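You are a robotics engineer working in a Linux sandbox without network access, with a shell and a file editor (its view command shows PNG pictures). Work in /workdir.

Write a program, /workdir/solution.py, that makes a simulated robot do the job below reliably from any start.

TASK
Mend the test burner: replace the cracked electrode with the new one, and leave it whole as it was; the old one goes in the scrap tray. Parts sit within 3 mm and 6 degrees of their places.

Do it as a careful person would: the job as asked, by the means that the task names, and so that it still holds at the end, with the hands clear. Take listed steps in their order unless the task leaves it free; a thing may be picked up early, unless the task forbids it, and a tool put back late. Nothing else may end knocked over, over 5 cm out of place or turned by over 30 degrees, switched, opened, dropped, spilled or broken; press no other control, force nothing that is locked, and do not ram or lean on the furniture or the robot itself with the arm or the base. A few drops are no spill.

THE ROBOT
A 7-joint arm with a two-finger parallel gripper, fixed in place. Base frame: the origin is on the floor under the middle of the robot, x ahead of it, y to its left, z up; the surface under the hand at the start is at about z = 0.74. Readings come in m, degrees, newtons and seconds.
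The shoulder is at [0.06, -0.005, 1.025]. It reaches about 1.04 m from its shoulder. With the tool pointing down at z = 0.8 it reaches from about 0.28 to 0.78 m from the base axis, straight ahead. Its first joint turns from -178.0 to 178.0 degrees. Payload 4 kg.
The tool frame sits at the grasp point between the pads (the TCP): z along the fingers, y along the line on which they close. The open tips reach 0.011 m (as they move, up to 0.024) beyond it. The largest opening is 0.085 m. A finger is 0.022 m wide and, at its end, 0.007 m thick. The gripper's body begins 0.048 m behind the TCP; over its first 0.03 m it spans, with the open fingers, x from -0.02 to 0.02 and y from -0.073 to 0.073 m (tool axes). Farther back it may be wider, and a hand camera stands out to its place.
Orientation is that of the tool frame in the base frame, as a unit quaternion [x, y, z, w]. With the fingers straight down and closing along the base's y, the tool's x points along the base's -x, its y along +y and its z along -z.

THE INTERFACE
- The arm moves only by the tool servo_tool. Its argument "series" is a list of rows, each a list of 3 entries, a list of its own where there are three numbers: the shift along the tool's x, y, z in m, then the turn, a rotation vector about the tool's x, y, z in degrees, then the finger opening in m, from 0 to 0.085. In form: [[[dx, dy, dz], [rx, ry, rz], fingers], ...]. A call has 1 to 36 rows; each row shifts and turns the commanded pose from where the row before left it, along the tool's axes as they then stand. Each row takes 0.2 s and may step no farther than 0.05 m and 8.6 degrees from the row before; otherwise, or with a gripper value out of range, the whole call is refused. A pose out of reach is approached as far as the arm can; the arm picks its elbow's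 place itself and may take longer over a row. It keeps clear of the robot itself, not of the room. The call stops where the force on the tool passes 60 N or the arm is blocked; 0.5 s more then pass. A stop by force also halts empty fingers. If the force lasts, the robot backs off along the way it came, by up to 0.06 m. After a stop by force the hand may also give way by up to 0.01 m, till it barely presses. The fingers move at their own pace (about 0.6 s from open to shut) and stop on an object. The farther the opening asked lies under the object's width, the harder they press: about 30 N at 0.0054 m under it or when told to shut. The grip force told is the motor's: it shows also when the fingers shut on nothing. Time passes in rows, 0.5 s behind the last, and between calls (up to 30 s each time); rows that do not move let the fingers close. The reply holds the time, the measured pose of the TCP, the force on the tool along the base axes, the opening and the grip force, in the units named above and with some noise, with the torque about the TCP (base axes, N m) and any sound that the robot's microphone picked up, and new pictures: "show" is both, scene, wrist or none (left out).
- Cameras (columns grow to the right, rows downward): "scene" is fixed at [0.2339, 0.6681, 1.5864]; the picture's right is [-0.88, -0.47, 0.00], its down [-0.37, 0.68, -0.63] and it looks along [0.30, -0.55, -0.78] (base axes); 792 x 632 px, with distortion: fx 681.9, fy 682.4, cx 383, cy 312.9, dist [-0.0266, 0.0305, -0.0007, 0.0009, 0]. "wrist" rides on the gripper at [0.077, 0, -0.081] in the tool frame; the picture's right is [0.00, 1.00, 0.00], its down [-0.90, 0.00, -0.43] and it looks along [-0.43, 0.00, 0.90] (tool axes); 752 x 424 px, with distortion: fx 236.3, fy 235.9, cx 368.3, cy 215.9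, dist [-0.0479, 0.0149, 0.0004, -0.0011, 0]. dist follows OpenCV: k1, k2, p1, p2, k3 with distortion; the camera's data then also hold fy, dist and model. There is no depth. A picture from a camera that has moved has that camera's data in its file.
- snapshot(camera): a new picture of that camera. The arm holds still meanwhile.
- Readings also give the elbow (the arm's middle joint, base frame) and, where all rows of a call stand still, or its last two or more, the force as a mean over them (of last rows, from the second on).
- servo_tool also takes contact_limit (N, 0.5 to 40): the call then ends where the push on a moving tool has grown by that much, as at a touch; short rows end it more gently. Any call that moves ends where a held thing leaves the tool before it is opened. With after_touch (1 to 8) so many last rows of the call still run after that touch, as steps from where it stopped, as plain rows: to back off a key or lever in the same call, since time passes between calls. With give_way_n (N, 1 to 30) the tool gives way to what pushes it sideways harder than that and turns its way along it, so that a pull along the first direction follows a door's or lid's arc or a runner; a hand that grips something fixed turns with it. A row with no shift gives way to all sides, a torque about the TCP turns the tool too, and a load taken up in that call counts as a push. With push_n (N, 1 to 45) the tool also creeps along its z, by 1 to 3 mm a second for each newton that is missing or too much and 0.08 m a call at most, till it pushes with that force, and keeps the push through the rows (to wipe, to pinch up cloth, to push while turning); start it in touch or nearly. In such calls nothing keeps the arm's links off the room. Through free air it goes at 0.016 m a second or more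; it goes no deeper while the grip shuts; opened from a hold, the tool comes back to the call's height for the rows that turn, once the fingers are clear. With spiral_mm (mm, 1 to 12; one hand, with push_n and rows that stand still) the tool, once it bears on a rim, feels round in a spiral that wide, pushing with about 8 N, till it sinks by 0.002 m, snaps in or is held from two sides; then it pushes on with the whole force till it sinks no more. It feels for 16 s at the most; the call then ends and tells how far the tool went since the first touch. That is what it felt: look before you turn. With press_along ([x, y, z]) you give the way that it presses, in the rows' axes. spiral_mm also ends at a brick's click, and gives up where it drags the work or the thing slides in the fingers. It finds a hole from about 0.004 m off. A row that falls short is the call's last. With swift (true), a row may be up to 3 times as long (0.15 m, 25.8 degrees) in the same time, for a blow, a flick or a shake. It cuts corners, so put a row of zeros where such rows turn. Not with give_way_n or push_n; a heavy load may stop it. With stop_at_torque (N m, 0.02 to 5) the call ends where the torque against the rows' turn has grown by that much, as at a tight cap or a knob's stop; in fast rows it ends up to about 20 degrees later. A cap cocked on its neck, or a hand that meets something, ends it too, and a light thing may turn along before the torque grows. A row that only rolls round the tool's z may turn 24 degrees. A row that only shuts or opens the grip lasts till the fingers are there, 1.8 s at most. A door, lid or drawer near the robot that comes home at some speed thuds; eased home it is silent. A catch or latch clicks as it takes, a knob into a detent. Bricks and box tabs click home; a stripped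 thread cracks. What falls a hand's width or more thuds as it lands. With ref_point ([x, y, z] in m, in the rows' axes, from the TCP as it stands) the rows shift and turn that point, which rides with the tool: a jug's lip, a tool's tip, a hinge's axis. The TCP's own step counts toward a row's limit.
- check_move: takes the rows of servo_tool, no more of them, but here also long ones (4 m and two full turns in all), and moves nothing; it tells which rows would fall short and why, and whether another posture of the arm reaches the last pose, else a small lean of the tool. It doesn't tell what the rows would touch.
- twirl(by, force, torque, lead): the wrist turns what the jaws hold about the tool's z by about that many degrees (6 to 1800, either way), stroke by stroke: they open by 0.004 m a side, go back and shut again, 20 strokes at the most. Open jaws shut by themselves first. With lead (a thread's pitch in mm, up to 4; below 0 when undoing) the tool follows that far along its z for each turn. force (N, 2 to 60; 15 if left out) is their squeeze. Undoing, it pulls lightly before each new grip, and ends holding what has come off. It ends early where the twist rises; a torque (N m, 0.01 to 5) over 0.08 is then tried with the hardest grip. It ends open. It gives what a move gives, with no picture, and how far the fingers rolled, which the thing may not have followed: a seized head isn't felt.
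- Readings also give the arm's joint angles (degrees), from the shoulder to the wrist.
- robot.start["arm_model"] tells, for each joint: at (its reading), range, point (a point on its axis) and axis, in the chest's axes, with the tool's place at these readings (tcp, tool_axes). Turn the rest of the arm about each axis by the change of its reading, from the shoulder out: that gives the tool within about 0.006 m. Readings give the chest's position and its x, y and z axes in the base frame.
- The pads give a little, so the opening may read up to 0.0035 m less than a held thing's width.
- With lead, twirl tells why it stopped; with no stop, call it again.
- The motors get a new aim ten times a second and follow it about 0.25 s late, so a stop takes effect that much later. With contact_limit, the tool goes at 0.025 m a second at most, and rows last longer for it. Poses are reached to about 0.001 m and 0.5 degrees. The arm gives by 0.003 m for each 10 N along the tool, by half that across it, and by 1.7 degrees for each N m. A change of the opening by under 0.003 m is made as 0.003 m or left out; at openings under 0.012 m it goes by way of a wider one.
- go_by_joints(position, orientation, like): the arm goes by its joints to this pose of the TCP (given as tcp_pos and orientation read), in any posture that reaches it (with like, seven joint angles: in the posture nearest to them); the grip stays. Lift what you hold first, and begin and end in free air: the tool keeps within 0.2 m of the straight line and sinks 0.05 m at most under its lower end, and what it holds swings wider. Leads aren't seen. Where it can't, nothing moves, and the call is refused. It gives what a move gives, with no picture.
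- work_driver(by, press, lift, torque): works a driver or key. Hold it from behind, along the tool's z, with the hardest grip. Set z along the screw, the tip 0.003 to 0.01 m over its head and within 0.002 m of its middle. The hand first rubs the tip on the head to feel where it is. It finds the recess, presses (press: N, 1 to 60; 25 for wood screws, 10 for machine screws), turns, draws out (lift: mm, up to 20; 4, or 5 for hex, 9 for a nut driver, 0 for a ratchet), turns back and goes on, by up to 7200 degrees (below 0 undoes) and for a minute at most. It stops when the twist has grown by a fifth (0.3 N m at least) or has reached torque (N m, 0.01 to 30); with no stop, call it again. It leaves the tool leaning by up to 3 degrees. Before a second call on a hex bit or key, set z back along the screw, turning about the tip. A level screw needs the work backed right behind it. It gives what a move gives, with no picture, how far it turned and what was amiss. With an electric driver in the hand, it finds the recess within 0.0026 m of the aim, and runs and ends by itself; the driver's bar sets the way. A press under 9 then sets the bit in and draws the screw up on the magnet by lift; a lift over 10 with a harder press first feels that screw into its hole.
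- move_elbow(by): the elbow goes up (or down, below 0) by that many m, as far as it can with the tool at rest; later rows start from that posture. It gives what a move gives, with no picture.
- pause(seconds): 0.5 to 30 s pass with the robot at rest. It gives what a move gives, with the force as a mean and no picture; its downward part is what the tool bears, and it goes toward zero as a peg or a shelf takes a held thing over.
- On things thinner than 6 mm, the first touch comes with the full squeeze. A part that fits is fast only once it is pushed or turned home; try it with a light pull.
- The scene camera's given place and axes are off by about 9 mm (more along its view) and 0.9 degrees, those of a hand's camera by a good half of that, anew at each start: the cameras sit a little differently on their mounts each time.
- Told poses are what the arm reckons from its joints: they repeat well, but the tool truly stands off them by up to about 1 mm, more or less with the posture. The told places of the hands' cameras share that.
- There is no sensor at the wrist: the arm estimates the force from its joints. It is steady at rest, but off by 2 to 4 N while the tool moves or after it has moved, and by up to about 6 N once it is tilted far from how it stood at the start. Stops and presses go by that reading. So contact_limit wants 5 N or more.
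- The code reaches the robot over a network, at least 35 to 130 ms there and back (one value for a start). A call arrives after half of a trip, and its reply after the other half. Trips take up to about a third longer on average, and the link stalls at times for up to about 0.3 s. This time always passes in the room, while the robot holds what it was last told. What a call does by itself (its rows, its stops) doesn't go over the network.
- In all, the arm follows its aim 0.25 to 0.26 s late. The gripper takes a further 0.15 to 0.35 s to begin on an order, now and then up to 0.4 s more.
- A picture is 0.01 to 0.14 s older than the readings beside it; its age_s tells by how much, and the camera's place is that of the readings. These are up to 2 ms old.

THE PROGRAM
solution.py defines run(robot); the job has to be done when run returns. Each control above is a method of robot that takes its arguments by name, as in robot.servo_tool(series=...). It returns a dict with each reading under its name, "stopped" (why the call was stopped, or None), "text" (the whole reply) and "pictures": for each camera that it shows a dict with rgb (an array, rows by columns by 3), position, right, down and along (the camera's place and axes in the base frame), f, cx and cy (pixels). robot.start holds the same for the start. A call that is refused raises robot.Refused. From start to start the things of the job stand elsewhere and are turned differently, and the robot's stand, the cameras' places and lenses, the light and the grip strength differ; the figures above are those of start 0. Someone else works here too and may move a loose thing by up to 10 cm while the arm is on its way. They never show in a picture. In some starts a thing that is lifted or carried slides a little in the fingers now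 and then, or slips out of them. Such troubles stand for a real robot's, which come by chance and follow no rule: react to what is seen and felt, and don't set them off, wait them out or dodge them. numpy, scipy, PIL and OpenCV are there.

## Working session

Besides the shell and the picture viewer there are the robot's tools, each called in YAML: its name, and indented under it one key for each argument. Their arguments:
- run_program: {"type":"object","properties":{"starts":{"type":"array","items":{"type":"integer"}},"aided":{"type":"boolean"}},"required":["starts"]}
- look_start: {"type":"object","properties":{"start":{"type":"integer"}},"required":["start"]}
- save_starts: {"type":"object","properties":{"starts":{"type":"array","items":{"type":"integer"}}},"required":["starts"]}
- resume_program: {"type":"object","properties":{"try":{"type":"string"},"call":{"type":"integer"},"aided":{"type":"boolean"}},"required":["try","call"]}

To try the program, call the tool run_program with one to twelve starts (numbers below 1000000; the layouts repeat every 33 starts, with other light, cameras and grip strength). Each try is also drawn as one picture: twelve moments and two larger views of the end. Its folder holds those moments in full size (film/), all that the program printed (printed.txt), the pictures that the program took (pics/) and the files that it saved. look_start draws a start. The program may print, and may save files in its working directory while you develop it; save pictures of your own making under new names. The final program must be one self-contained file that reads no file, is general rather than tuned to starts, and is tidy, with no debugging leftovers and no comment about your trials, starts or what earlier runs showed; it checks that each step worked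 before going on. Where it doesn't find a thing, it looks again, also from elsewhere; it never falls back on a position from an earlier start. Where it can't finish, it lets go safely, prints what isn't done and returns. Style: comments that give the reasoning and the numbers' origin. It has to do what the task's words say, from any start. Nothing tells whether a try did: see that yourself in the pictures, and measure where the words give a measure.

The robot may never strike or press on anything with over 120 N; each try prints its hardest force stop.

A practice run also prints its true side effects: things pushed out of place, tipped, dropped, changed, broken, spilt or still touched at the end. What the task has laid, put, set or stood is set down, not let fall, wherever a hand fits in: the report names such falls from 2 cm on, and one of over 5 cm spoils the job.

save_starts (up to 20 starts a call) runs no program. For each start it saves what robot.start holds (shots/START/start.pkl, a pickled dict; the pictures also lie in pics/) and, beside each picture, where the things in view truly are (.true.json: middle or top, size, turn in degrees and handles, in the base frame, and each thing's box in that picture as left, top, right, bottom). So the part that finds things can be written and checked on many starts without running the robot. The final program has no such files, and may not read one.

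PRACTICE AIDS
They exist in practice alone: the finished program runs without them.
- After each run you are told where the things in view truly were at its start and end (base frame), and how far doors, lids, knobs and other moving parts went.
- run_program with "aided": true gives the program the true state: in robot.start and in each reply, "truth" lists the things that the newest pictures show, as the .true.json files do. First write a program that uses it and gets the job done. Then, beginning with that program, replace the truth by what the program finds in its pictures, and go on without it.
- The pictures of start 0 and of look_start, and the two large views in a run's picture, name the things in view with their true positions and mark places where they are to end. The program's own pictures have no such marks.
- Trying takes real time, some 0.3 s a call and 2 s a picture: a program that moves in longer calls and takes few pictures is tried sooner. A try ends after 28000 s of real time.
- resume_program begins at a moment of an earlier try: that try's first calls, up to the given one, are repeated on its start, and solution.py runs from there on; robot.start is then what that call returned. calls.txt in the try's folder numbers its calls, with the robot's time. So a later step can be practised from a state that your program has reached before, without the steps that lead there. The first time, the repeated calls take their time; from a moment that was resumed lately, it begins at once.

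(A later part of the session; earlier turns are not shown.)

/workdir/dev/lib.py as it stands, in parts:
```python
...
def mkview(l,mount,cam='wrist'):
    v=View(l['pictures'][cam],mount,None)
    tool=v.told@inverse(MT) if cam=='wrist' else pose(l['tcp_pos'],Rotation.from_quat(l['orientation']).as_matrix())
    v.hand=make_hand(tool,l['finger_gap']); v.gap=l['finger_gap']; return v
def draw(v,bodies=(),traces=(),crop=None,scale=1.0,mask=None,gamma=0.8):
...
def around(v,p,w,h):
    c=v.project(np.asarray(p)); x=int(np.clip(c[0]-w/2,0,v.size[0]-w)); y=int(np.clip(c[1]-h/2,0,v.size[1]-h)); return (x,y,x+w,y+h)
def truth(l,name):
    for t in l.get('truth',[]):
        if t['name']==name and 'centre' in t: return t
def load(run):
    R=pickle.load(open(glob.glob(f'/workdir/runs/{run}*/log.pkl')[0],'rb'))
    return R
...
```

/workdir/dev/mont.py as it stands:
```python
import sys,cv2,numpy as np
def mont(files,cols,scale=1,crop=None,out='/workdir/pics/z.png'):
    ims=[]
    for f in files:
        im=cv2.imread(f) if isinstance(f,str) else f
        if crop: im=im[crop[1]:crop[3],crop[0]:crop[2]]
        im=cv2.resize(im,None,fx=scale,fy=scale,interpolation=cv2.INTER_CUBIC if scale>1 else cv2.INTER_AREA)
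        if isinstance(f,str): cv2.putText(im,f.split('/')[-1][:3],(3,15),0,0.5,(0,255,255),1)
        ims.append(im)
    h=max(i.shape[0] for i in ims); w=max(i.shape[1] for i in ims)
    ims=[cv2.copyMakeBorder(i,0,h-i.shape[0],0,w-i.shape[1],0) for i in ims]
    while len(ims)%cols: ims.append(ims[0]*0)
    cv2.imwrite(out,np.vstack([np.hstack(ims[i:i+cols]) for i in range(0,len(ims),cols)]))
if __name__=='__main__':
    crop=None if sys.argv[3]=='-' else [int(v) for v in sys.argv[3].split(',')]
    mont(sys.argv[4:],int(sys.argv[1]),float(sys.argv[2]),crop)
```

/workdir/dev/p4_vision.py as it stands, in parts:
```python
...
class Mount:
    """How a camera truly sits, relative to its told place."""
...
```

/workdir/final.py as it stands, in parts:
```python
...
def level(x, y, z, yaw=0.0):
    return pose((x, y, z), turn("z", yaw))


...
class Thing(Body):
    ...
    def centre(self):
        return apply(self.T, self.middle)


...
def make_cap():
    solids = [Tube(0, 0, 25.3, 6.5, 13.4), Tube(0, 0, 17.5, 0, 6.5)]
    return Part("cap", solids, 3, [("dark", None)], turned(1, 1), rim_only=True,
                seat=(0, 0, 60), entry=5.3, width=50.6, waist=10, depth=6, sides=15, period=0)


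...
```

```bash
cd /workdir/dev; cat p5_cell.py
```

```text
# ----------------------------------------------------------------------------
# The bench: what stands where, and moves of the hand that keep clear of it
# ----------------------------------------------------------------------------
ON_A_TOP = (4, 4, 0.3, 0.2, 0.2, 6)  # spreads for a thing that rests on a known top
TRAVEL_MARGIN = 0.012  # the arm cuts the corners of its way by about 5 mm
VIEWING_HEIGHT = 0.14  # the finger tips then pass 25 mm over the whole burner


class Cell:
    def __init__(self, robot):
        self.robot, self.arm, self.mount = robot, Arm(robot), Mount()
        self.burner, self.tray, self.board = make_burner(), make_tray(), make_board()
        self.support, self.cap, self.crown = make_support(), make_cap(), make_crown()
        self.old = make_electrode("cracked electrode", "other")
        self.new = make_electrode("new electrode", "pale")
        self.things = [self.burner, self.tray, self.board, self.support, self.cap, self.crown,
                       self.old, self.new]
        self.held, self.in_hand = None, None  # the part in the fingers, and its pose there
        self.bench = BENCH_HEIGHT
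        self.told_mounts = []

    def others(self, *but):
        return [thing for thing in self.things
                if thing.T is not None and thing is not self.held and thing not in but]

    def seat(self, part):
        return self.burner.T @ part.seat

    def look(self):
        """A wrist picture with the arm at rest; the hand's pose comes from the camera's."""
        arm = self.arm
        arm.move(rest=1, look=True)
        view = View(arm.reply["pictures"]["wrist"], self.mount, None)
        self.told_mounts.append(untwist(inverse(arm.tool) @ view.told))
        view.gap = arm.gap
        view.hand = make_hand(view.told @ inverse(twist(np.mean(self.told_mounts, 0))), arm.gap)
        if self.held:
            self.held.T = view.hand.T @ self.in_hand
        return view

    # -- moving ---------------------------------------------------------------
    def is_clear(self, tool, hand):
        bodies = [(hand, tool)] + ([(self.held, tool @ self.in_hand)] if self.held else [])
        for body, body.T in bodies:
            if body.clearance(self.others(), self.bench, TRAVEL_MARGIN) < TRAVEL_MARGIN:
                return False
        return True

    def travel(self, goal, opening=None):
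        """Up, across by the lowest clear way, and down: a slip then does least harm."""
        arm = self.arm
        wider = max((opening or 0) - arm.gap, 0)
        hand = make_hand(None, min(arm.gap, opening or 1), wider, whole=True)
        for height in min(arm.aim[2, 3], goal[2, 3]) + np.arange(0, 0.3, 0.01):
            rise, fall = (max(height - T[2, 3], 0) for T in (arm.aim, goal))
            up, over = shifted(arm.aim, rise * UP), shifted(goal, fall * UP)
            across = arm.way([up, over], 0.015)[len(arm.way([up], 0.015)) - 1:]
            if all(self.is_clear(T, hand) for T in across):
                break
        else:
            raise Setback("no clear way for the hand")
        if rise:
            arm.move(up, step=0.025)
        arm.move(over, step=0.03 if self.held else 0.045, opening=opening)
        arm.raise_elbow()
        if fall:
            arm.move(goal, step=0.02)

    def look_from(self, place, side, height=VIEWING_HEIGHT):
        """Look down on a place, from nearer the robot if the hand cannot be over it.

        side is the hand's yaw counted from the place's bearing: at 180 the
        camera is on the far side, at 90 on the robot's right.
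        """
        arm = self.arm
        bearing = arm.bearing(place)
        outward = turn("z", bearing)[:, 0]
        hand = make_hand(None, arm.gap, whole=True)
        for far in np.arange(max((place - arm.shoulder) @ outward, 0.35), 0.33, -0.02):
            x, y, _ = arm.shoulder + far * outward
            tool = pose((x, y, self.bench + height), tool_axes(bearing + side))
            if arm.strain(tool) < 0.95 and self.is_clear(tool, hand):
                break
        self.travel(tool)
        return self.look()

    # -- the survey -----------------------------------------------------------
    def survey(self):
        views = self.find_burner()
        self.bench = self.burner.T[2, 3]
        middle = self.burner.T[:3, 3]
        leaflet = make_leaflet(yaw_of(self.burner.T))
        self.things.append(leaflet)
        self.choose(leaflet, views, grid(middle, 0.5, leaflet.grain), 0.3)
        left = self.burner.T[:3, 1]
        views += [self.look_from(middle + shift * left, 180, 0.2) for shift in (-0.2, 0.2)]
        self.map_bench(views)
        self.find(self.board, views, middle, 0.45)
        for thing in (self.tray, self.new):
            if not self.find(thing, views, middle, 0.45):
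                self.locate(thing)

    def find_burner(self):
        """Try where the scene picture suggests, then look along the bench with the hand."""
        arm, whole = self.arm, make_whole_burner()
        places = grid(np.r_[arm.shoulder[:2], self.bench], 0.78, whole.grain)
        places = places[(places[:, 0] > 0) & (np.hypot(*(places - arm.shoulder).T[:2]) > 0.3)]
        view = View(self.robot.start["pictures"]["scene"], Mount(), make_hand(arm.tool, arm.gap))
        for bearing in (0, 45, -45, None):
            for score, T in candidates(whole, [view], [], places, whole.rests)[:1]:
                views = score > 0.5 and self.calibrate(T[:3, 3])
                if views:
                    return views
            if bearing is not None:
                view = self.look_from(arm.shoulder + turn("z", bearing)[:, 0] / 2, 180, 0.32)
        raise Setback("the burner was not found")

    def calibrate(self, place):
        """Measure the burner and the wrist camera's true mount together.

        The mount is off by up to 20 mm, and the parts have about 1 mm of play.
        Seen from several sides the burner must stay in one place, and the
        pads must be where the hand has them.  Returns the views, if all agree.
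        """
        burner, whole = self.burner, make_whole_burner()
        parts = [self.support, self.cap, self.crown, self.old]
        views, traces, rests = [], [], whole.rests
        for side, height in ((180, 0.28), (90, 0.2), (90, 0.15), (180, 0.15), (270, 0.18)):
            views.append(self.look_from(place, side, height))
            found = candidates(whole, views[-1:], [], grid(place, 0.07, 0.004), rests)
            if not found or found[0][0] < 0.45:
                return None
            trace, T = self.trace_burner(views[-1], found[0][1], parts)
            traces.append(trace)
            place, rests = np.r_[T[:2, 3], self.bench], [level(0, 0, 0, yaw_of(T))]
        burner.T = shifted(rests[0], place)
        mount = Freedom(self.mount, (10, 10, 10, 0.7, 0.7, 0.7))
        freedom = Freedom(burner, (30, 30, 1, 0.2, 0.2, 10), pose(place))
        for slack in (30, 10, 3, 1):
            adjust(traces, [mount, freedom], slack)
        turn_to_mark(burner, views, [], 180)

        # With the fingers down, a higher camera over a higher burner looks the same,
        # but for the pads.
        def pads(reach):
            return [Trace(view, make_pad_edges(view.hand.T, view.gap), [], reach) for view in views]

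        rough, up, scores = self.mount.T, views[0].told[2, :3], {}
        for rise in np.arange(-0.02, 0.021, 0.001):
            self.mount.T = shifted(rough, rise * up)
            scores[rise] = agreement(pads(2))
        rise = max(scores, key=scores.get)
        self.mount.T, burner.T = shifted(rough, rise * up), shifted(burner.T, rise * UP)
        freedoms = [Freedom(self.mount, (3, 3, 3, 0.5, 0.5, 0.5)),
                    Freedom(burner, (3, 3, 3, 0.2, 0.2, 2), pose(place))]
        for reach in (4, 3, 2, 2):
            hiding = [Body(part.solids, self.seat(part)) for part in parts]
            traces = [Trace(view, burner, hiding + [view.hand], reach) for view in views]
            adjust(traces + pads(reach), freedoms, reach / 3)
        if agreement(traces) < 0.55 or agreement(pads(2)) < 0.6:
            self.mount.T, burner.T = np.eye(4), None
            return None
        burner.T = level(*burner.T[:3, 3], yaw_of(burner.T))
        for part in parts:
            part.T = self.seat(part)
        return views

    def trace_burner(self, view, rough, parts):
        """The burner's edges in one picture, and the pose that fits them alone."""
        burner, tries = self.burner, []
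        toward = (view.eye - rough[:3, 3]) / (view.eye - rough[:3, 3])[2]
        for yaw, rise in itertools.product((-6, 0, 6), (-0.012, 0, 0.012)):
            burner.T = shifted(rough, rise * toward) @ level(0, 0, 0, yaw)
            hiding = [Body(part.solids, self.seat(part)) for part in parts[:3]]
            score = measure(burner, [view], hiding, (5, 5, 10, 0.5, 0.5, 5), reaches=(7, 5, 3, 2))
            tries.append((score, Trace(view, burner, hiding + [view.hand], 2), burner.T))
        burner.T = None
        return max(tries, key=lambda entry: entry[0])[1:]

    def map_bench(self, views):
        """Note the bench's extent, and the places that were not seen to be bare mat."""
        cells = grid(self.burner.T[:3, 3], 0.55, 0.005)
        green, seen = np.zeros((2, len(cells)))
        for view in views:
            free = view.uncovered(self.others())
            green += view.sample(view.colours["bench"] * free, cells)
            seen += view.sample(free, cells)
        bare = (seen > 0.5) & (green > 0.7 * seen)
        self.extent = ConvexHull(cells[bare, :2]).equations
        self.not_bare = cKDTree(cells[~bare, :2])

    # -- finding things -------------------------------------------------------
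    def places(self, thing, middle, radius):
        """Places on the bench, each at the height of the top that is there."""
        places = grid(np.r_[middle[:2], self.bench], radius, thing.grain)
        places = places[np.all(places[:, :2] @ self.extent[:, :2].T + self.extent[:, 2] < -0.01, 1)]
        if isinstance(thing, Part):
            tops = [(self.burner, 0), (self.burner, 1), (self.board, 0), (self.tray, 0)]
            for body, solid in ((b, b.solids[k]) for b, k in tops if b.T is not None):
                local = apply(inverse(body.T), places)[:, :2]
                over = np.all((local > solid.low[:2]) & (local < solid.high[:2]), 1)
                places[over, 2] = self.bench + solid.high[2]
        return places

    def choose(self, thing, views, places, least):
        """Give the thing the pose that the views bear out best, if they do."""
        others, tries = self.others(thing), []
        for score, thing.T in candidates(thing, views, others, places, thing.rests)[:6]:
            if score > 0.7 * least:
                floor = apply(thing.T, thing.wireframe)[:, 2].min()
                edges = measure(thing, views, others, ON_A_TOP)
                colour = likeness(thing, thing.T, cue_layers(thing, views, others, floor + MM))[0]
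                tries.append((colour + edges, min(colour, edges), thing.T))
        _, weaker, T = max(tries, key=lambda entry: entry[0], default=(0, 0, None))
        thing.T = T if weaker >= least else None
        return thing.T is not None

    def find(self, thing, views, middle, radius):
        if not self.choose(thing, views, self.places(thing, middle, radius), 0.45):
            return False
        if thing.mark:
            turn_to_mark(thing, views, self.others(thing), 2)
            measure(thing, views, self.others(thing), ON_A_TOP)
        return True

    def locate(self, thing):
        """Look for a thing where it was last, then all round the burner."""
        home = self.burner.T
        spots = [] if thing.T is None else [thing.centre()] * 2
        spots += [apply(home, (u, v, 0)) for u, v in ((0, 0), (-0.1, -0.2), (0.12, -0.25),
                                                      (-0.1, 0.2), (0.12, 0.25), (0, -0.4), (0, 0.4))]
        thing.T = None
        for k, spot in enumerate(spots):
            sides = (120, 240) if k % 2 == 0 else (200, 90)
            views = [self.look_from(spot, side) for side in sides]
            if self.find(thing, views, spot, 0.22):
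                return
        raise Lost(f"the {thing.name} was not found")
```

```bash
cd /workdir/dev; cat p6_job.py; cat hooks.py lib.py show.py
```

```text
# ----------------------------------------------------------------------------
# The job
# ----------------------------------------------------------------------------
FINGER_ROOM = 0.014  # how much wider than a part the fingers open
TOUCH = 10  # N; the force reading is off by up to 4 N in motion and 6 N when tilted


def grasps(part):
    """Tool poses in the part's frame, each with a cost for being less than the best."""
    leans = (0, 10, -10, 20, -20, 30, 40, 50, 60, 70)
    options = list(itertools.product(np.arange(0, 360, part.sides), leans,
                                     (0, 4, -4, 7.5, -7.5), (0, 2.5, 5)))
    tip, poses, costs = tip_reach(part.width), [], []
    for yaw, lean, aside, shallower in options:
        poses.append(pose(part.waist * UP, tool_axes(yaw, lean))
                     @ pose((aside * MM, 0, part.depth - shallower * MM - tip)))
        # At yaw 0 the camera is on the side of the crown's notch, which it needs to see.
        blind = max(abs(wrapped(yaw)) - 50, 0) / 25 if part.mark else 0
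        costs.append(abs(lean) / 15 + abs(aside) / 4 + shallower / 2.5 + min(blind, 3))
    return np.array(poses), np.array(costs)


class Job(Cell):
    def __init__(self, robot):
        super().__init__(robot)
        self.order = [self.new, self.crown, self.cap, self.support]
        self.doubted = None  # a thing that may not be where it is believed to be

    # -- what is to be done ---------------------------------------------------
    def is_seated(self, part):
        """Within 2.3 mm and 4.5 degrees: more than the seats' play, less than the task allows."""
        if part.T is None or part is self.held:
            return False
        off = inverse(self.seat(part)) @ part.T
        yaw = wrapped(yaw_of(off), part.period) if part.period else 0
        place = apply(off, part.middle) - part.middle
        return (np.hypot(*place[:2]) < 2.3 * MM and abs(place[2]) < 2 * MM
                and tilt_of(off) < 4.5 and abs(yaw) < 4.5)

    def is_over(self, part, body, half_sizes):
        if part.T is None or body.T is None or part is self.held:
            return False
        return np.all(np.abs(apply(inverse(body.T), part.centre())[:2]) < half_sizes)

    def is_scrapped(self):
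        return self.is_over(self.old, self.tray, (0.046, 0.066))

    def next_step(self):
        """The part to move and its goals, in the order of the leaflet's steps."""
        fitted = list(itertools.takewhile(self.is_seated, self.order))
        wanted = (self.order + [None])[len(fitted)]
        for part in self.order[::-1]:
            if part is wanted:
                break
            if wanted and self.is_over(part, self.burner, (0.08, 0.08)):
                return part, self.on_bench
        if not self.is_scrapped():
            return self.old, self.in_tray
        return wanted, self.on_seat

    def work(self):
        self.survey()
        for _ in range(30):  # the job takes 8 steps if nothing goes amiss
            try:
                if self.doubted:
                    self.locate(self.doubted)
                    self.doubted = None
                part, goals = self.next_step()
                if part is None:
                    return
                self.transfer(part, goals)
            except Lost:
                raise
            except Setback:
                self.free_hand()
        raise Setback("too many steps went amiss")

    # -- goals: lists of a cost and a pose of the part --------------------------
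    def on_seat(self, part):
        """Of the turns that fit, the one that it had is preferred."""
        seat = self.seat(part)
        if part is self.crown:
            # The notch goes to where the electrode stands within its play.
            x, y, _ = apply(inverse(seat), self.new.centre())
            seat = seat @ level(0, 0, 0, np.degrees(np.arctan2(-y, -x)))
        return [(0.0 if yaw == 0 or part is self.new else 1.0, seat @ level(0, 0, 0, yaw))
                for yaw in range(0, 360, part.period or 15)]

    def in_tray(self, part):
        floor = self.tray.solids[0].high[2]
        return [(np.hypot(x, y) / 0.04, self.tray.T @ level(x, y, floor, yaw))
                for x, y in itertools.product((0, -0.022, 0.022), (0, -0.04, 0.04))
                for yaw in range(0, 360, 15)]

    def bare_place(self, part):
        """Bare mat near the burner with room for the open hand, well within reach."""
        places = grid(self.burner.T[:3, 3], 0.35, 0.01)
        room = self.not_bare.query(places[:, :2])[0]
        for other in self.others(part):
            room = np.minimum(room, cKDTree(apply(other.T, other.wireframe)[:, :2])
                              .query(places[:, :2])[0] - 0.03 * (other is self.new))
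        room -= max(np.hypot(*part.wireframe[:, :2].T).max(), 0.035)
        far = np.hypot(*(places - self.arm.shoulder)[:, :2].T)
        worth = (np.minimum(room, 0.035) - 0.1 * np.hypot(*(places - part.centre())[:, :2].T)
                 - np.maximum(np.abs(far - 0.5) - 0.14, 0))
        if room[worth.argmax()] < 0.005:
            raise Setback("no bare place on the bench")
        return places[worth.argmax()]

    def on_bench(self, part):
        place = self.bare_place(part)
        return [(0.0, level(*place, yaw_of(part.T) + yaw)) for yaw in range(0, 360, 15)]

    def laid_outward(self, part):
        """As it lies, but with its foot away from the robot: the hand can right it from there."""
        place = self.bare_place(part)
        axis = part.T[:3, 2]
        by = self.arm.bearing(place) + 180 - np.degrees(np.arctan2(axis[1], axis[0]))
        return [(abs(yaw) / 30, shifted(part.resting(turn("z", by + yaw) @ part.T[:3, :3]), place))
                for yaw in range(-45, 46, 15)]

    # -- planning -------------------------------------------------------------
    def strain_cost(self, tools):
        """The pose and the one 40 mm over it both have to be within reach."""
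        raised = tools.copy()
        raised[..., 2, 3] += 0.04
        strain = np.maximum(self.arm.strain(tools), self.arm.strain(raised))
        return np.where(strain < 1, 2 * ramp(strain, 0.6, 1) ** 2, np.inf)

    def crowding_cost(self, hand, tool, part):
        """Under 1 mm of clearance will not do; from 5 mm on more is of no use."""
        least = 5 * MM
        for rise in (0, 0.03):
            hand.T = shifted(tool, rise * UP)
            least = hand.clearance(self.others(part), self.bench, least)
            if least < MM:
                return np.inf
        return (5 - least / MM) * 0.8

    def best_goal(self, part, hand, grasp, goals, start):
        """The cost and the pose of the best goal for this grasp."""
        tools = np.array([T for _, T in goals]) @ grasp
        turning = 1 - tools[:, :3, 1] @ start[:3, 1]
        costs = np.array([cost for cost, _ in goals]) + self.strain_cost(tools) + 0.3 * turning
        best = (np.inf, None)
        for k in np.argsort(costs):
            if costs[k] >= best[0]:
                break
            total = costs[k] + self.crowding_cost(hand, tools[k], part)
            if total < best[0]:
                best = (total, goals[k][1])
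        return best

    def swept_hand(self, part):
        """All that the fingers pass through in gripping the part, but for the last 2 mm."""
        return make_hand(None, part.width + 0.004, FINGER_ROOM - 0.004, whole=True)

    def plan(self, part, goals):
        """The grasp, in the part's frame, that best serves to take it to one of the goals."""
        hand = self.swept_hand(part)
        poses, costs = grasps(part)
        costs = costs + self.strain_cost(part.T @ poses)
        poses, costs = poses[costs < np.inf], costs[costs < np.inf]
        bounds = costs + np.min([cost + self.strain_cost(T @ poses) for cost, T in goals], axis=0)
        best = (np.inf, None)
        for k in np.argsort(bounds):
            if bounds[k] >= best[0] - 0.3:
                break
            tool = part.T @ poses[k]
            total = costs[k] + self.crowding_cost(hand, tool, part)
            hand.T = tool
            if total < best[0] and hand.clearance([part], most=MM) >= MM:
                total += self.best_goal(part, hand, poses[k], goals, tool)[0]
                if total < best[0]:
                    best = (total, poses[k])
        return best[1]

    # -- picking and placing --------------------------------------------------
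    def transfer(self, part, goals):
        """Take the part to its goal, or to where it can be gripped better."""
        for goals in (goals, self.on_bench, self.laid_outward):
            grasp = self.plan(part, goals(part))
            if grasp is not None:
                break
        else:
            self.doubted = part
            raise Setback(f"no way to grip the {part.name}")
        self.doubted = part
        self.pick(part, grasp)
        self.place(part, goals)
        self.inspect(part)
        self.doubted = None

    def confirm(self, thing, view, within):
        """Measure a resting thing afresh; it may have been moved meanwhile."""
        before = thing.T
        spreads = ON_A_TOP[:5] + (0 if tilt_of(before) < 5 and not getattr(thing, "period", 1) else 6,)
        score = measure(thing, [view], self.others(thing), spreads)
        if score < 0.45 or np.linalg.norm(thing.centre() - apply(before, thing.middle)) > within:
            thing.T, self.doubted = before, thing
            raise Setback(f"the {thing.name} is not where it was")

    def pick(self, part, grasp):
        arm = self.arm
        opening = part.width + FINGER_ROOM
        tool = part.T @ grasp
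        top = apply(part.T, part.wireframe)[:, 2].max()
        tips = apply(tool, [(x, 0, tip_reach(opening)) for x in (-0.011, 0.011)])[:, 2].min()
        over = top - tips + 0.008
        self.travel(shifted(tool, (over + 0.03) * UP), opening)
        self.confirm(part, self.look(), 4 * MM)
        arm.move(shifted(part.T @ grasp, over * UP), step=0.015)
        self.confirm(part, self.look(), 1.5 * MM)
        tool = part.T @ grasp
        arm.move(shifted(tool, over * UP), step=0.005)
        if arm.move(tool, step=0.004, touch=TOUCH) and arm.tool[2, 3] > tool[2, 3] + 1.5 * MM:
            raise Setback(f"the fingers met something on the way to the {part.name}")
        arm.grip(0.0)
        if not self.grips(part):
            raise Setback(f"the fingers did not close on the {part.name}")
        self.held, self.in_hand = part, inverse(arm.tool) @ part.T
        # The pads have centred it between them.
        self.in_hand[1, 3] -= apply(self.in_hand, part.waist * UP)[1]
        self.watch_grip(self.look(), (1.5, 0.3, 0.3, 0.3, 0.7, 3))
        arm.move(shifted(arm.aim, (part.entry + 0.006) * UP), step=0.004)

    def grips(self, part):
        """The pads give by up to 3.5 mm."""
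        return -3.5 * MM < self.arm.gap - part.width < 2 * MM

    def watch_grip(self, view, spreads=(0.7, 0.3, 0.7, 0.5, 1.5, 2)):
        """Measure how the part sits in the fingers."""
        part, tool = self.held, view.hand.T
        if not self.grips(part):
            raise Setback(f"the {part.name} has left the fingers")
        frame = tool @ pose((0, 0, tip_reach(part.width) - part.depth))
        score = measure(part, [view], [], spreads, frame)
        self.in_hand = inverse(tool) @ part.T
        return score

    def place(self, part, goals):
        arm, hand = self.arm, self.swept_hand(part)
        seating = goals == self.on_seat
        over = (part.entry if seating else 0.0) + 0.005
        self.watch_grip(self.look())
        _, goal = self.best_goal(part, hand, inverse(self.in_hand), goals(part), arm.aim)
        if goal is None:
            raise Setback(f"the {part.name} cannot be set down as it is held")
        self.travel(shifted(goal @ inverse(self.in_hand), (over + 0.008) * UP))
        view = self.look()
        self.watch_grip(view)
        if seating:
            goal = self.sight_seat(view) @ goal
        elif goals == self.in_tray:
            self.confirm(self.tray, view, 6 * MM)
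        self.lower(part, goal, over, seating)
        self.release(part)

    def sight_seat(self, view):
        """How the burner stands off its known pose, as seen from this posture of the arm."""
        known = self.burner.T
        score = measure(self.burner, [view], self.others(self.burner) + [self.held],
                        (1.5, 1.5, 0.5, 0.1, 0.1, 0.4))
        seen, self.burner.T = self.burner.T, known
        return seen @ inverse(known) if score > 0.5 else np.eye(4)

    def lower(self, part, goal, over, seating):
        """Lower the part till it bears; over a seat, feel round for the way in."""
        arm = self.arm
        tool = goal @ inverse(self.in_hand)
        # The wrist camera tells least along its own view, which slants along the tool's x.
        ahead = unit(np.cross(tool[:3, 1], UP))
        shifts = [(0, 0), (1, 0), (-1, 0), (0, 1), (0, -1), (2, 0), (-2, 0),
                  (1, 1), (-1, -1), (1, -1), (-1, 1), (3, 0), (-3, 0)]
        for x, y in shifts if seating else shifts[:1]:
            aimed = shifted(tool, 1.1 * MM * (x * ahead + y * tool[:3, 1]))
            arm.move(shifted(arm.aim, max(aimed[2, 3] + over - arm.aim[2, 3], 0) * UP),
                     shifted(aimed, over * UP), step=0.004)
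            arm.move(shifted(aimed, -3 * MM * UP), step=0.0015, touch=TOUCH)
            if arm.tool[2, 3] - tool[2, 3] < (min(part.entry / 2, 0.005) if seating else 0.005):
                return
        raise Setback(f"the {part.name} did not go down into its place")

    def release(self, part):
        arm = self.arm
        part.T = arm.tool @ self.in_hand
        arm.grip(part.width + FINGER_ROOM)
        self.held = None
        top = apply(part.T, part.wireframe)[:, 2].max()
        arm.move(shifted(arm.aim, (max(top - arm.aim[2, 3], 0) + 0.045) * UP), step=0.008)

    def inspect(self, part):
        """See from two sides where the part has come to rest."""
        views = [self.look()]
        side = wrapped(lean_and_yaw(self.arm.aim[:3, :3])[1] - self.arm.bearing(part.centre()) - 180)
        height = self.arm.aim[2, 3] - self.bench
        views.append(self.look_from(part.centre(), 180 + side - 90 * np.sign(side + 1e-6), height))
        spreads = (3, 3, 2, 2, 2, 4 if part.period else 0)
        if measure(part, views, self.others(part), spreads) < 0.45:
            raise Setback(f"the {part.name} is not where it was set down")

    def free_hand(self):
        """After a setback: set down what is still held, and draw the hand up."""
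        arm, part = self.arm, self.held
        if part and self.grips(part):
            try:
                self.place(part, self.on_bench)
                return
            except Setback:
                if self.grips(part):
                    arm.move(shifted(arm.aim, -0.2 * UP), step=0.003, touch=TOUCH)
        if part:
            part.T, self.doubted = arm.tool @ self.in_hand, part
        self.held = None
        if arm.opening == 0:
            arm.grip(min(arm.gap + FINGER_ROOM, WIDEST))
        arm.move(shifted(arm.aim, max(self.bench + VIEWING_HEIGHT - arm.aim[2, 3], 0) * UP),
                 step=0.01)


def run(robot):
    job = Job(robot)
    try:
        job.work()
        print("The burner is whole again with the new electrode; the old one is in the scrap tray.")
    except Setback as reason:
        job.free_hand()
        print(f"Not done: {reason}.")


# ======================= development hooks (not in the final file) =======================
import pickle, time, traceback, functools
_LOG=open('log.txt','w'); _REC=[]; _S=dict(job=None,truth={},npic=0,depth=0,t0=time.process_time())
np.set_printoptions(precision=2,suppress=True,linewidth=200)
def _say(*a):
    j=_S['job']; t=j.arm.reply['time'] if j and hasattr(j,'arm') else 0
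    print(f"{t:6.1f} c{_S.get('calls',0):<3} p{len(_REC)-1:<3}",' '*_S['depth'],*a,file=_LOG,flush=True)
def _fmt(T):
    j=_S['job']
    if T is None: return 'None'
    B=j.burner.T if j.burner.T is not None else np.eye(4)
    L=inverse(B)@T
    return f"uvz={L[:3,3]*1000} yaw={yaw_of(L):.1f} tilt={tilt_of(L):.1f}"
_NAMES={'cap':'enamel cap'}
def _err(th):
    t=_S['truth'].get(_NAMES.get(th.name,th.name))
    if t is None or th.T is None: return ''
    return f" ERR={(th.centre()-t['centre'])*1000} true yaw={t['yaw']} tilt={t['tilt']}"
def _wrap(owner,name,before=None,after=None):
    f=owner[name] if isinstance(owner,dict) else getattr(owner,name)
    @functools.wraps(f)
    def g(*a,**k):
        if before: before(*a,**k)
        _S['depth']+=1
        try: r=f(*a,**k)
        except Setback as e:
            if not getattr(e,'said',0): e.said=1; _say('SETBACK',name,e); print('setback',len(_REC)-1,e)
            raise
        finally: _S['depth']-=1
        if after: after(r,*a,**k)
        return r
    if isinstance(owner,dict): owner[name]=g
    else: setattr(owner,name,g)
def _onread(r,arm,reply):
    _S['calls']=_S.get('calls',-1)+1
    for t in reply.get('truth',[]):
        if 'centre' in t: _S['truth'][t['name']]=t
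    if reply.get('stopped'): _say('stopped:',reply['stopped'][:90],reply['force'])
    for l in reply['text'].split('\n'):
        if l.split(':')[0] not in ('time','tcp_pos','orientation','force','ft_torque','finger_gap','finger_force','joint angles','elbow','chest position','chest axes','truth',"joints allow a turn about the tool's z of",'mean force','stopped') and l.strip(): _say('TEXT',l[:150])
def _onlook(v,job):
    r=dict(job.arm.reply); p=dict(r['pictures']['wrist']); p['rgb']=cv2.imencode('.png',p['rgb'])[1]; r['pictures']={'wrist':p}
    r.update(hand=v.hand.T,mount=job.mount.T,poses={t.name:t.T for t in job.things},held=job.held and job.held.name,in_hand=job.in_hand,call=_S['calls'],bench=job.bench)
    _REC.append(r); v.index=len(_REC)-1
def _onmeasure(r,thing,views,others,spreads,frame=None,reaches=None):
    if reaches: return
    d=''
    if _S['job'].held is thing:
        H=inverse(views[0].hand.T)@thing.T; D=untwist(H@inverse(_S['job'].in_hand)); d=f" inhand waist={apply(H,thing.waist*UP)*1000} dturn={np.degrees(D[3:])} gap={views[0].gap}"
    _say('measure',thing.name,[getattr(v,'index',None) for v in views],f"{r:.2f}",_fmt(thing.T),f"moved={(thing.centre()-_S['c0'])*1000}",d,_err(thing))
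_wrap(Arm,'_read',after=_onread); _wrap(Cell,'look',after=_onlook)
_wrap(globals(),'measure',before=lambda th,*a,**k:_S.update(c0=th.centre()),after=_onmeasure)
_wrap(globals(),'candidates',after=lambda r,th,views,*a:_say('candidates',th.name,[f"{s:.2f}" for s,_ in r[:6]],_fmt(r[0][1]) if r else ''))
_wrap(globals(),'turn_to_mark',after=lambda r,th,*a:_say('mark',th.name,f"{r:.2f}",_fmt(th.T)))
_wrap(Cell,'calibrate',after=lambda r,j,p:_say('calibrate',bool(r),untwist(j.mount.T)[:3]*1000,np.degrees(untwist(j.mount.T)[3:]),None if j.burner.T is None else (j.burner.T[:3,3]*1000,round(yaw_of(j.burner.T),2))))
_wrap(Cell,'choose',after=lambda r,j,th,*a:_say('choose',th.name,r,_fmt(th.T),_err(th)))
_wrap(Cell,'locate',before=lambda j,th:_say('LOCATE',th.name))
_wrap(Cell,'travel')
_wrap(Job,'transfer',before=lambda j,p,g:_say('=== TRANSFER',p.name,g.__name__,f"cpu={time.process_time()-_S['t0']:.0f}"))
def _onplan(r,j,p,g):
    if r is None: _say('plan None'); return
    T=p.T@r; l,y=lean_and_yaw(T[:3,:3]); w=apply(inverse(r),p.waist*UP)*1000
    _say('plan',f"rel yaw={(y-j.arm.bearing(T[:3,3]))%360:.0f} lean={np.degrees(np.linalg.norm(l)):.0f} aside={-w[0]:.1f} depth={tip_reach(p.width)*1000-w[2]:.1f} strain={j.arm.strain(T):.2f}")
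_wrap(Job,'plan',after=_onplan)
def _onlower(r,j,p,goal,*a): _say('lowered: off goal',(j.arm.tool@j.in_hand)[:3,3]*1000-goal[:3,3]*1000,'force',j.arm.force)
_wrap(Job,'lower',before=lambda j,p,goal,*a:_say('lower to',_fmt(goal)),after=_onlower)
for _n in ('pick','place','inspect','confirm','free_hand','work'): _wrap(Job,_n,before=lambda j,*a,_n=_n:_n!='confirm' and _say(_n))
_run=run; _init=Job.__init__
def _newinit(self,robot): _S['job']=self; _init(self,robot)
Job.__init__=_newinit
def run(robot):
    try: _run(robot)
    except Exception: print(traceback.format_exc()[-1500:]); _say(traceback.format_exc())
    _say('END',f"cpu={time.process_time()-_S['t0']:.0f}")
    pickle.dump(_REC,open('log.pkl','wb'))
import sys,pickle,time,json,glob
sys.path.insert(0,'/workdir/dev')
for f in sorted(glob.glob('/workdir/dev/p[1-9]_*.py')):
    if 'old' not in f: exec(compile(open(f).read(),f,'exec'),globals())
from mont import mont
np.set_printoptions(precision=2,suppress=True,linewidth=160)
MT=pose((0.077,0,-0.0815),Rotation.from_matrix(np.array([[0,-.90276,-.43014],[1,0,0],[0,-.43014,.90276]])).as_matrix())
def mkview(l,mount,cam='wrist'):
    v=View(l['pictures'][cam],mount,None)
    tool=v.told@inverse(MT) if cam=='wrist' else pose(l['tcp_pos'],Rotation.from_quat(l['orientation']).as_matrix())
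    v.hand=make_hand(tool,l['finger_gap']); v.gap=l['finger_gap']; return v
def draw(v,bodies=(),traces=(),crop=None,scale=1.0,mask=None,gamma=0.8):
    if crop is None: crop=(0,0)+tuple(v.size)
    im=v.image.copy()
    if mask is not None: im[...,2]+=70*(1-mask)
    im=np.uint8(255*(im[crop[1]:crop[3],crop[0]:crop[2],::-1].clip(0,255)/255.)**gamma)
    im=cv2.resize(im,None,fx=scale,fy=scale,interpolation=cv2.INTER_CUBIC)
    def dot(q,c,r=12): cv2.circle(im,tuple(np.int32(((q-crop[:2]+0.5)*scale-0.5)*16)),r,c,-1,cv2.LINE_AA,4)
    for b in bodies:
        X,_=b.edges(v.eye,0.003,'tbsm'); X=X[v.shows(X)]
        if len(X)==0: continue
        if b.solids: X=X[~b.hides(X,v.eye,0.0002)]
        for q in v.project(X): dot(q,(0,255,255),8)
    for t in traces:
        if t.view is v:
            for q,m,w in zip(v.project(apply(t.body.T,t.points)),t.misses(),t.weights): dot(q,(255,128,0) if w<0.15 else (0,255,0) if abs(m)<0.6 else (0,0,255))
    return im
def around(v,p,w,h):
    c=v.project(np.asarray(p)); x=int(np.clip(c[0]-w/2,0,v.size[0]-w)); y=int(np.clip(c[1]-h/2,0,v.size[1]-h)); return (x,y,x+w,y+h)
def truth(l,name):
    for t in l.get('truth',[]):
        if t['name']==name and 'centre' in t: return t
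def load(run):
    R=pickle.load(open(glob.glob(f'/workdir/runs/{run}*/log.pkl')[0],'rb'))
    return R
def getview(R,i):
    r=R[i]; p=dict(r['pictures']['wrist']); p['rgb']=cv2.imdecode(p['rgb'],1); m=Mount(); m.T=R[-1]['mount']
    v=View(p,m,make_hand(r['hand'],r['finger_gap'])); v.gap=r['finger_gap']; v.index=i; return v
def getthings(R,i):
    th=[make_burner(),make_tray(),make_board(),make_support(),make_cap(),make_crown(),make_electrode('cracked electrode','other'),make_electrode('new electrode','pale'),make_leaflet(0)]
    for t in th: t.T=R[i]['poses'].get(t.name)
    return {t.name:t for t in th}
from lib import *
# show.py run cols scale crop|- overlay(0/1) i j k ...
R=load(sys.argv[1]); crop=None if sys.argv[4]=='-' else tuple(int(v) for v in sys.argv[4].split(','))
ims=[]
for i in map(int,sys.argv[6:]):
    v=getview(R,i); th=[t for t in getthings(R,i if sys.argv[5]!='2' else min(i+1,len(R)-1)).values() if t.T is not None] if sys.argv[5]!='0' else []
    im=draw(v,th,crop=crop,scale=float(sys.argv[3])); cv2.putText(im,str(i),(3,15),0,0.6,(0,255,255),2); ims.append(im)
mont(ims,int(sys.argv[2]))
```

```bash
cd /workdir/dev; cat > t5.py <<'E'
from lib import *
L=pickle.load(open('/workdir/runs/012_start0/log.pkl','rb'))
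m=Mount(); m.T=load('011')[-1]['mount']
cap=make_cap(); cap.T=level(0.38,0.16,0.74)
ims=[]
for l in L:
    if 'wrist' not in l.get('pictures',{}): continue
    v=mkview(l,m); t=truth(l,'enamel cap'); print(t)
    c=around(v,cap.centre(),150,90)
    ims.append(draw(v,crop=c,scale=5)); ims.append(draw(v,[cap],crop=c,scale=5))
mont(ims,2)
E
python3 t5.py; cat mont.py
```

```text
None
None
None
import sys,cv2,numpy as np
def mont(files,cols,scale=1,crop=None,out='/workdir/pics/z.png'):
    ims=[]
    for f in files:
        im=cv2.imread(f) if isinstance(f,str) else f
        if crop: im=im[crop[1]:crop[3],crop[0]:crop[2]]
        im=cv2.resize(im,None,fx=scale,fy=scale,interpolation=cv2.INTER_CUBIC if scale>1 else cv2.INTER_AREA)
        if isinstance(f,str): cv2.putText(im,f.split('/')[-1][:3],(3,15),0,0.5,(0,255,255),1)
        ims.append(im)
    h=max(i.shape[0] for i in ims); w=max(i.shape[1] for i in ims)
    ims=[cv2.copyMakeBorder(i,0,h-i.shape[0],0,w-i.shape[1],0) for i in ims]
    while len(ims)%cols: ims.append(ims[0]*0)
    cv2.imwrite(out,np.vstack([np.hstack(ims[i:i+cols]) for i in range(0,len(ims),cols)]))
if __name__=='__main__':
    crop=None if sys.argv[3]=='-' else [int(v) for v in sys.argv[3].split(',')]
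    mont(sys.argv[4:],int(sys.argv[1]),float(sys.argv[2]),crop)
```

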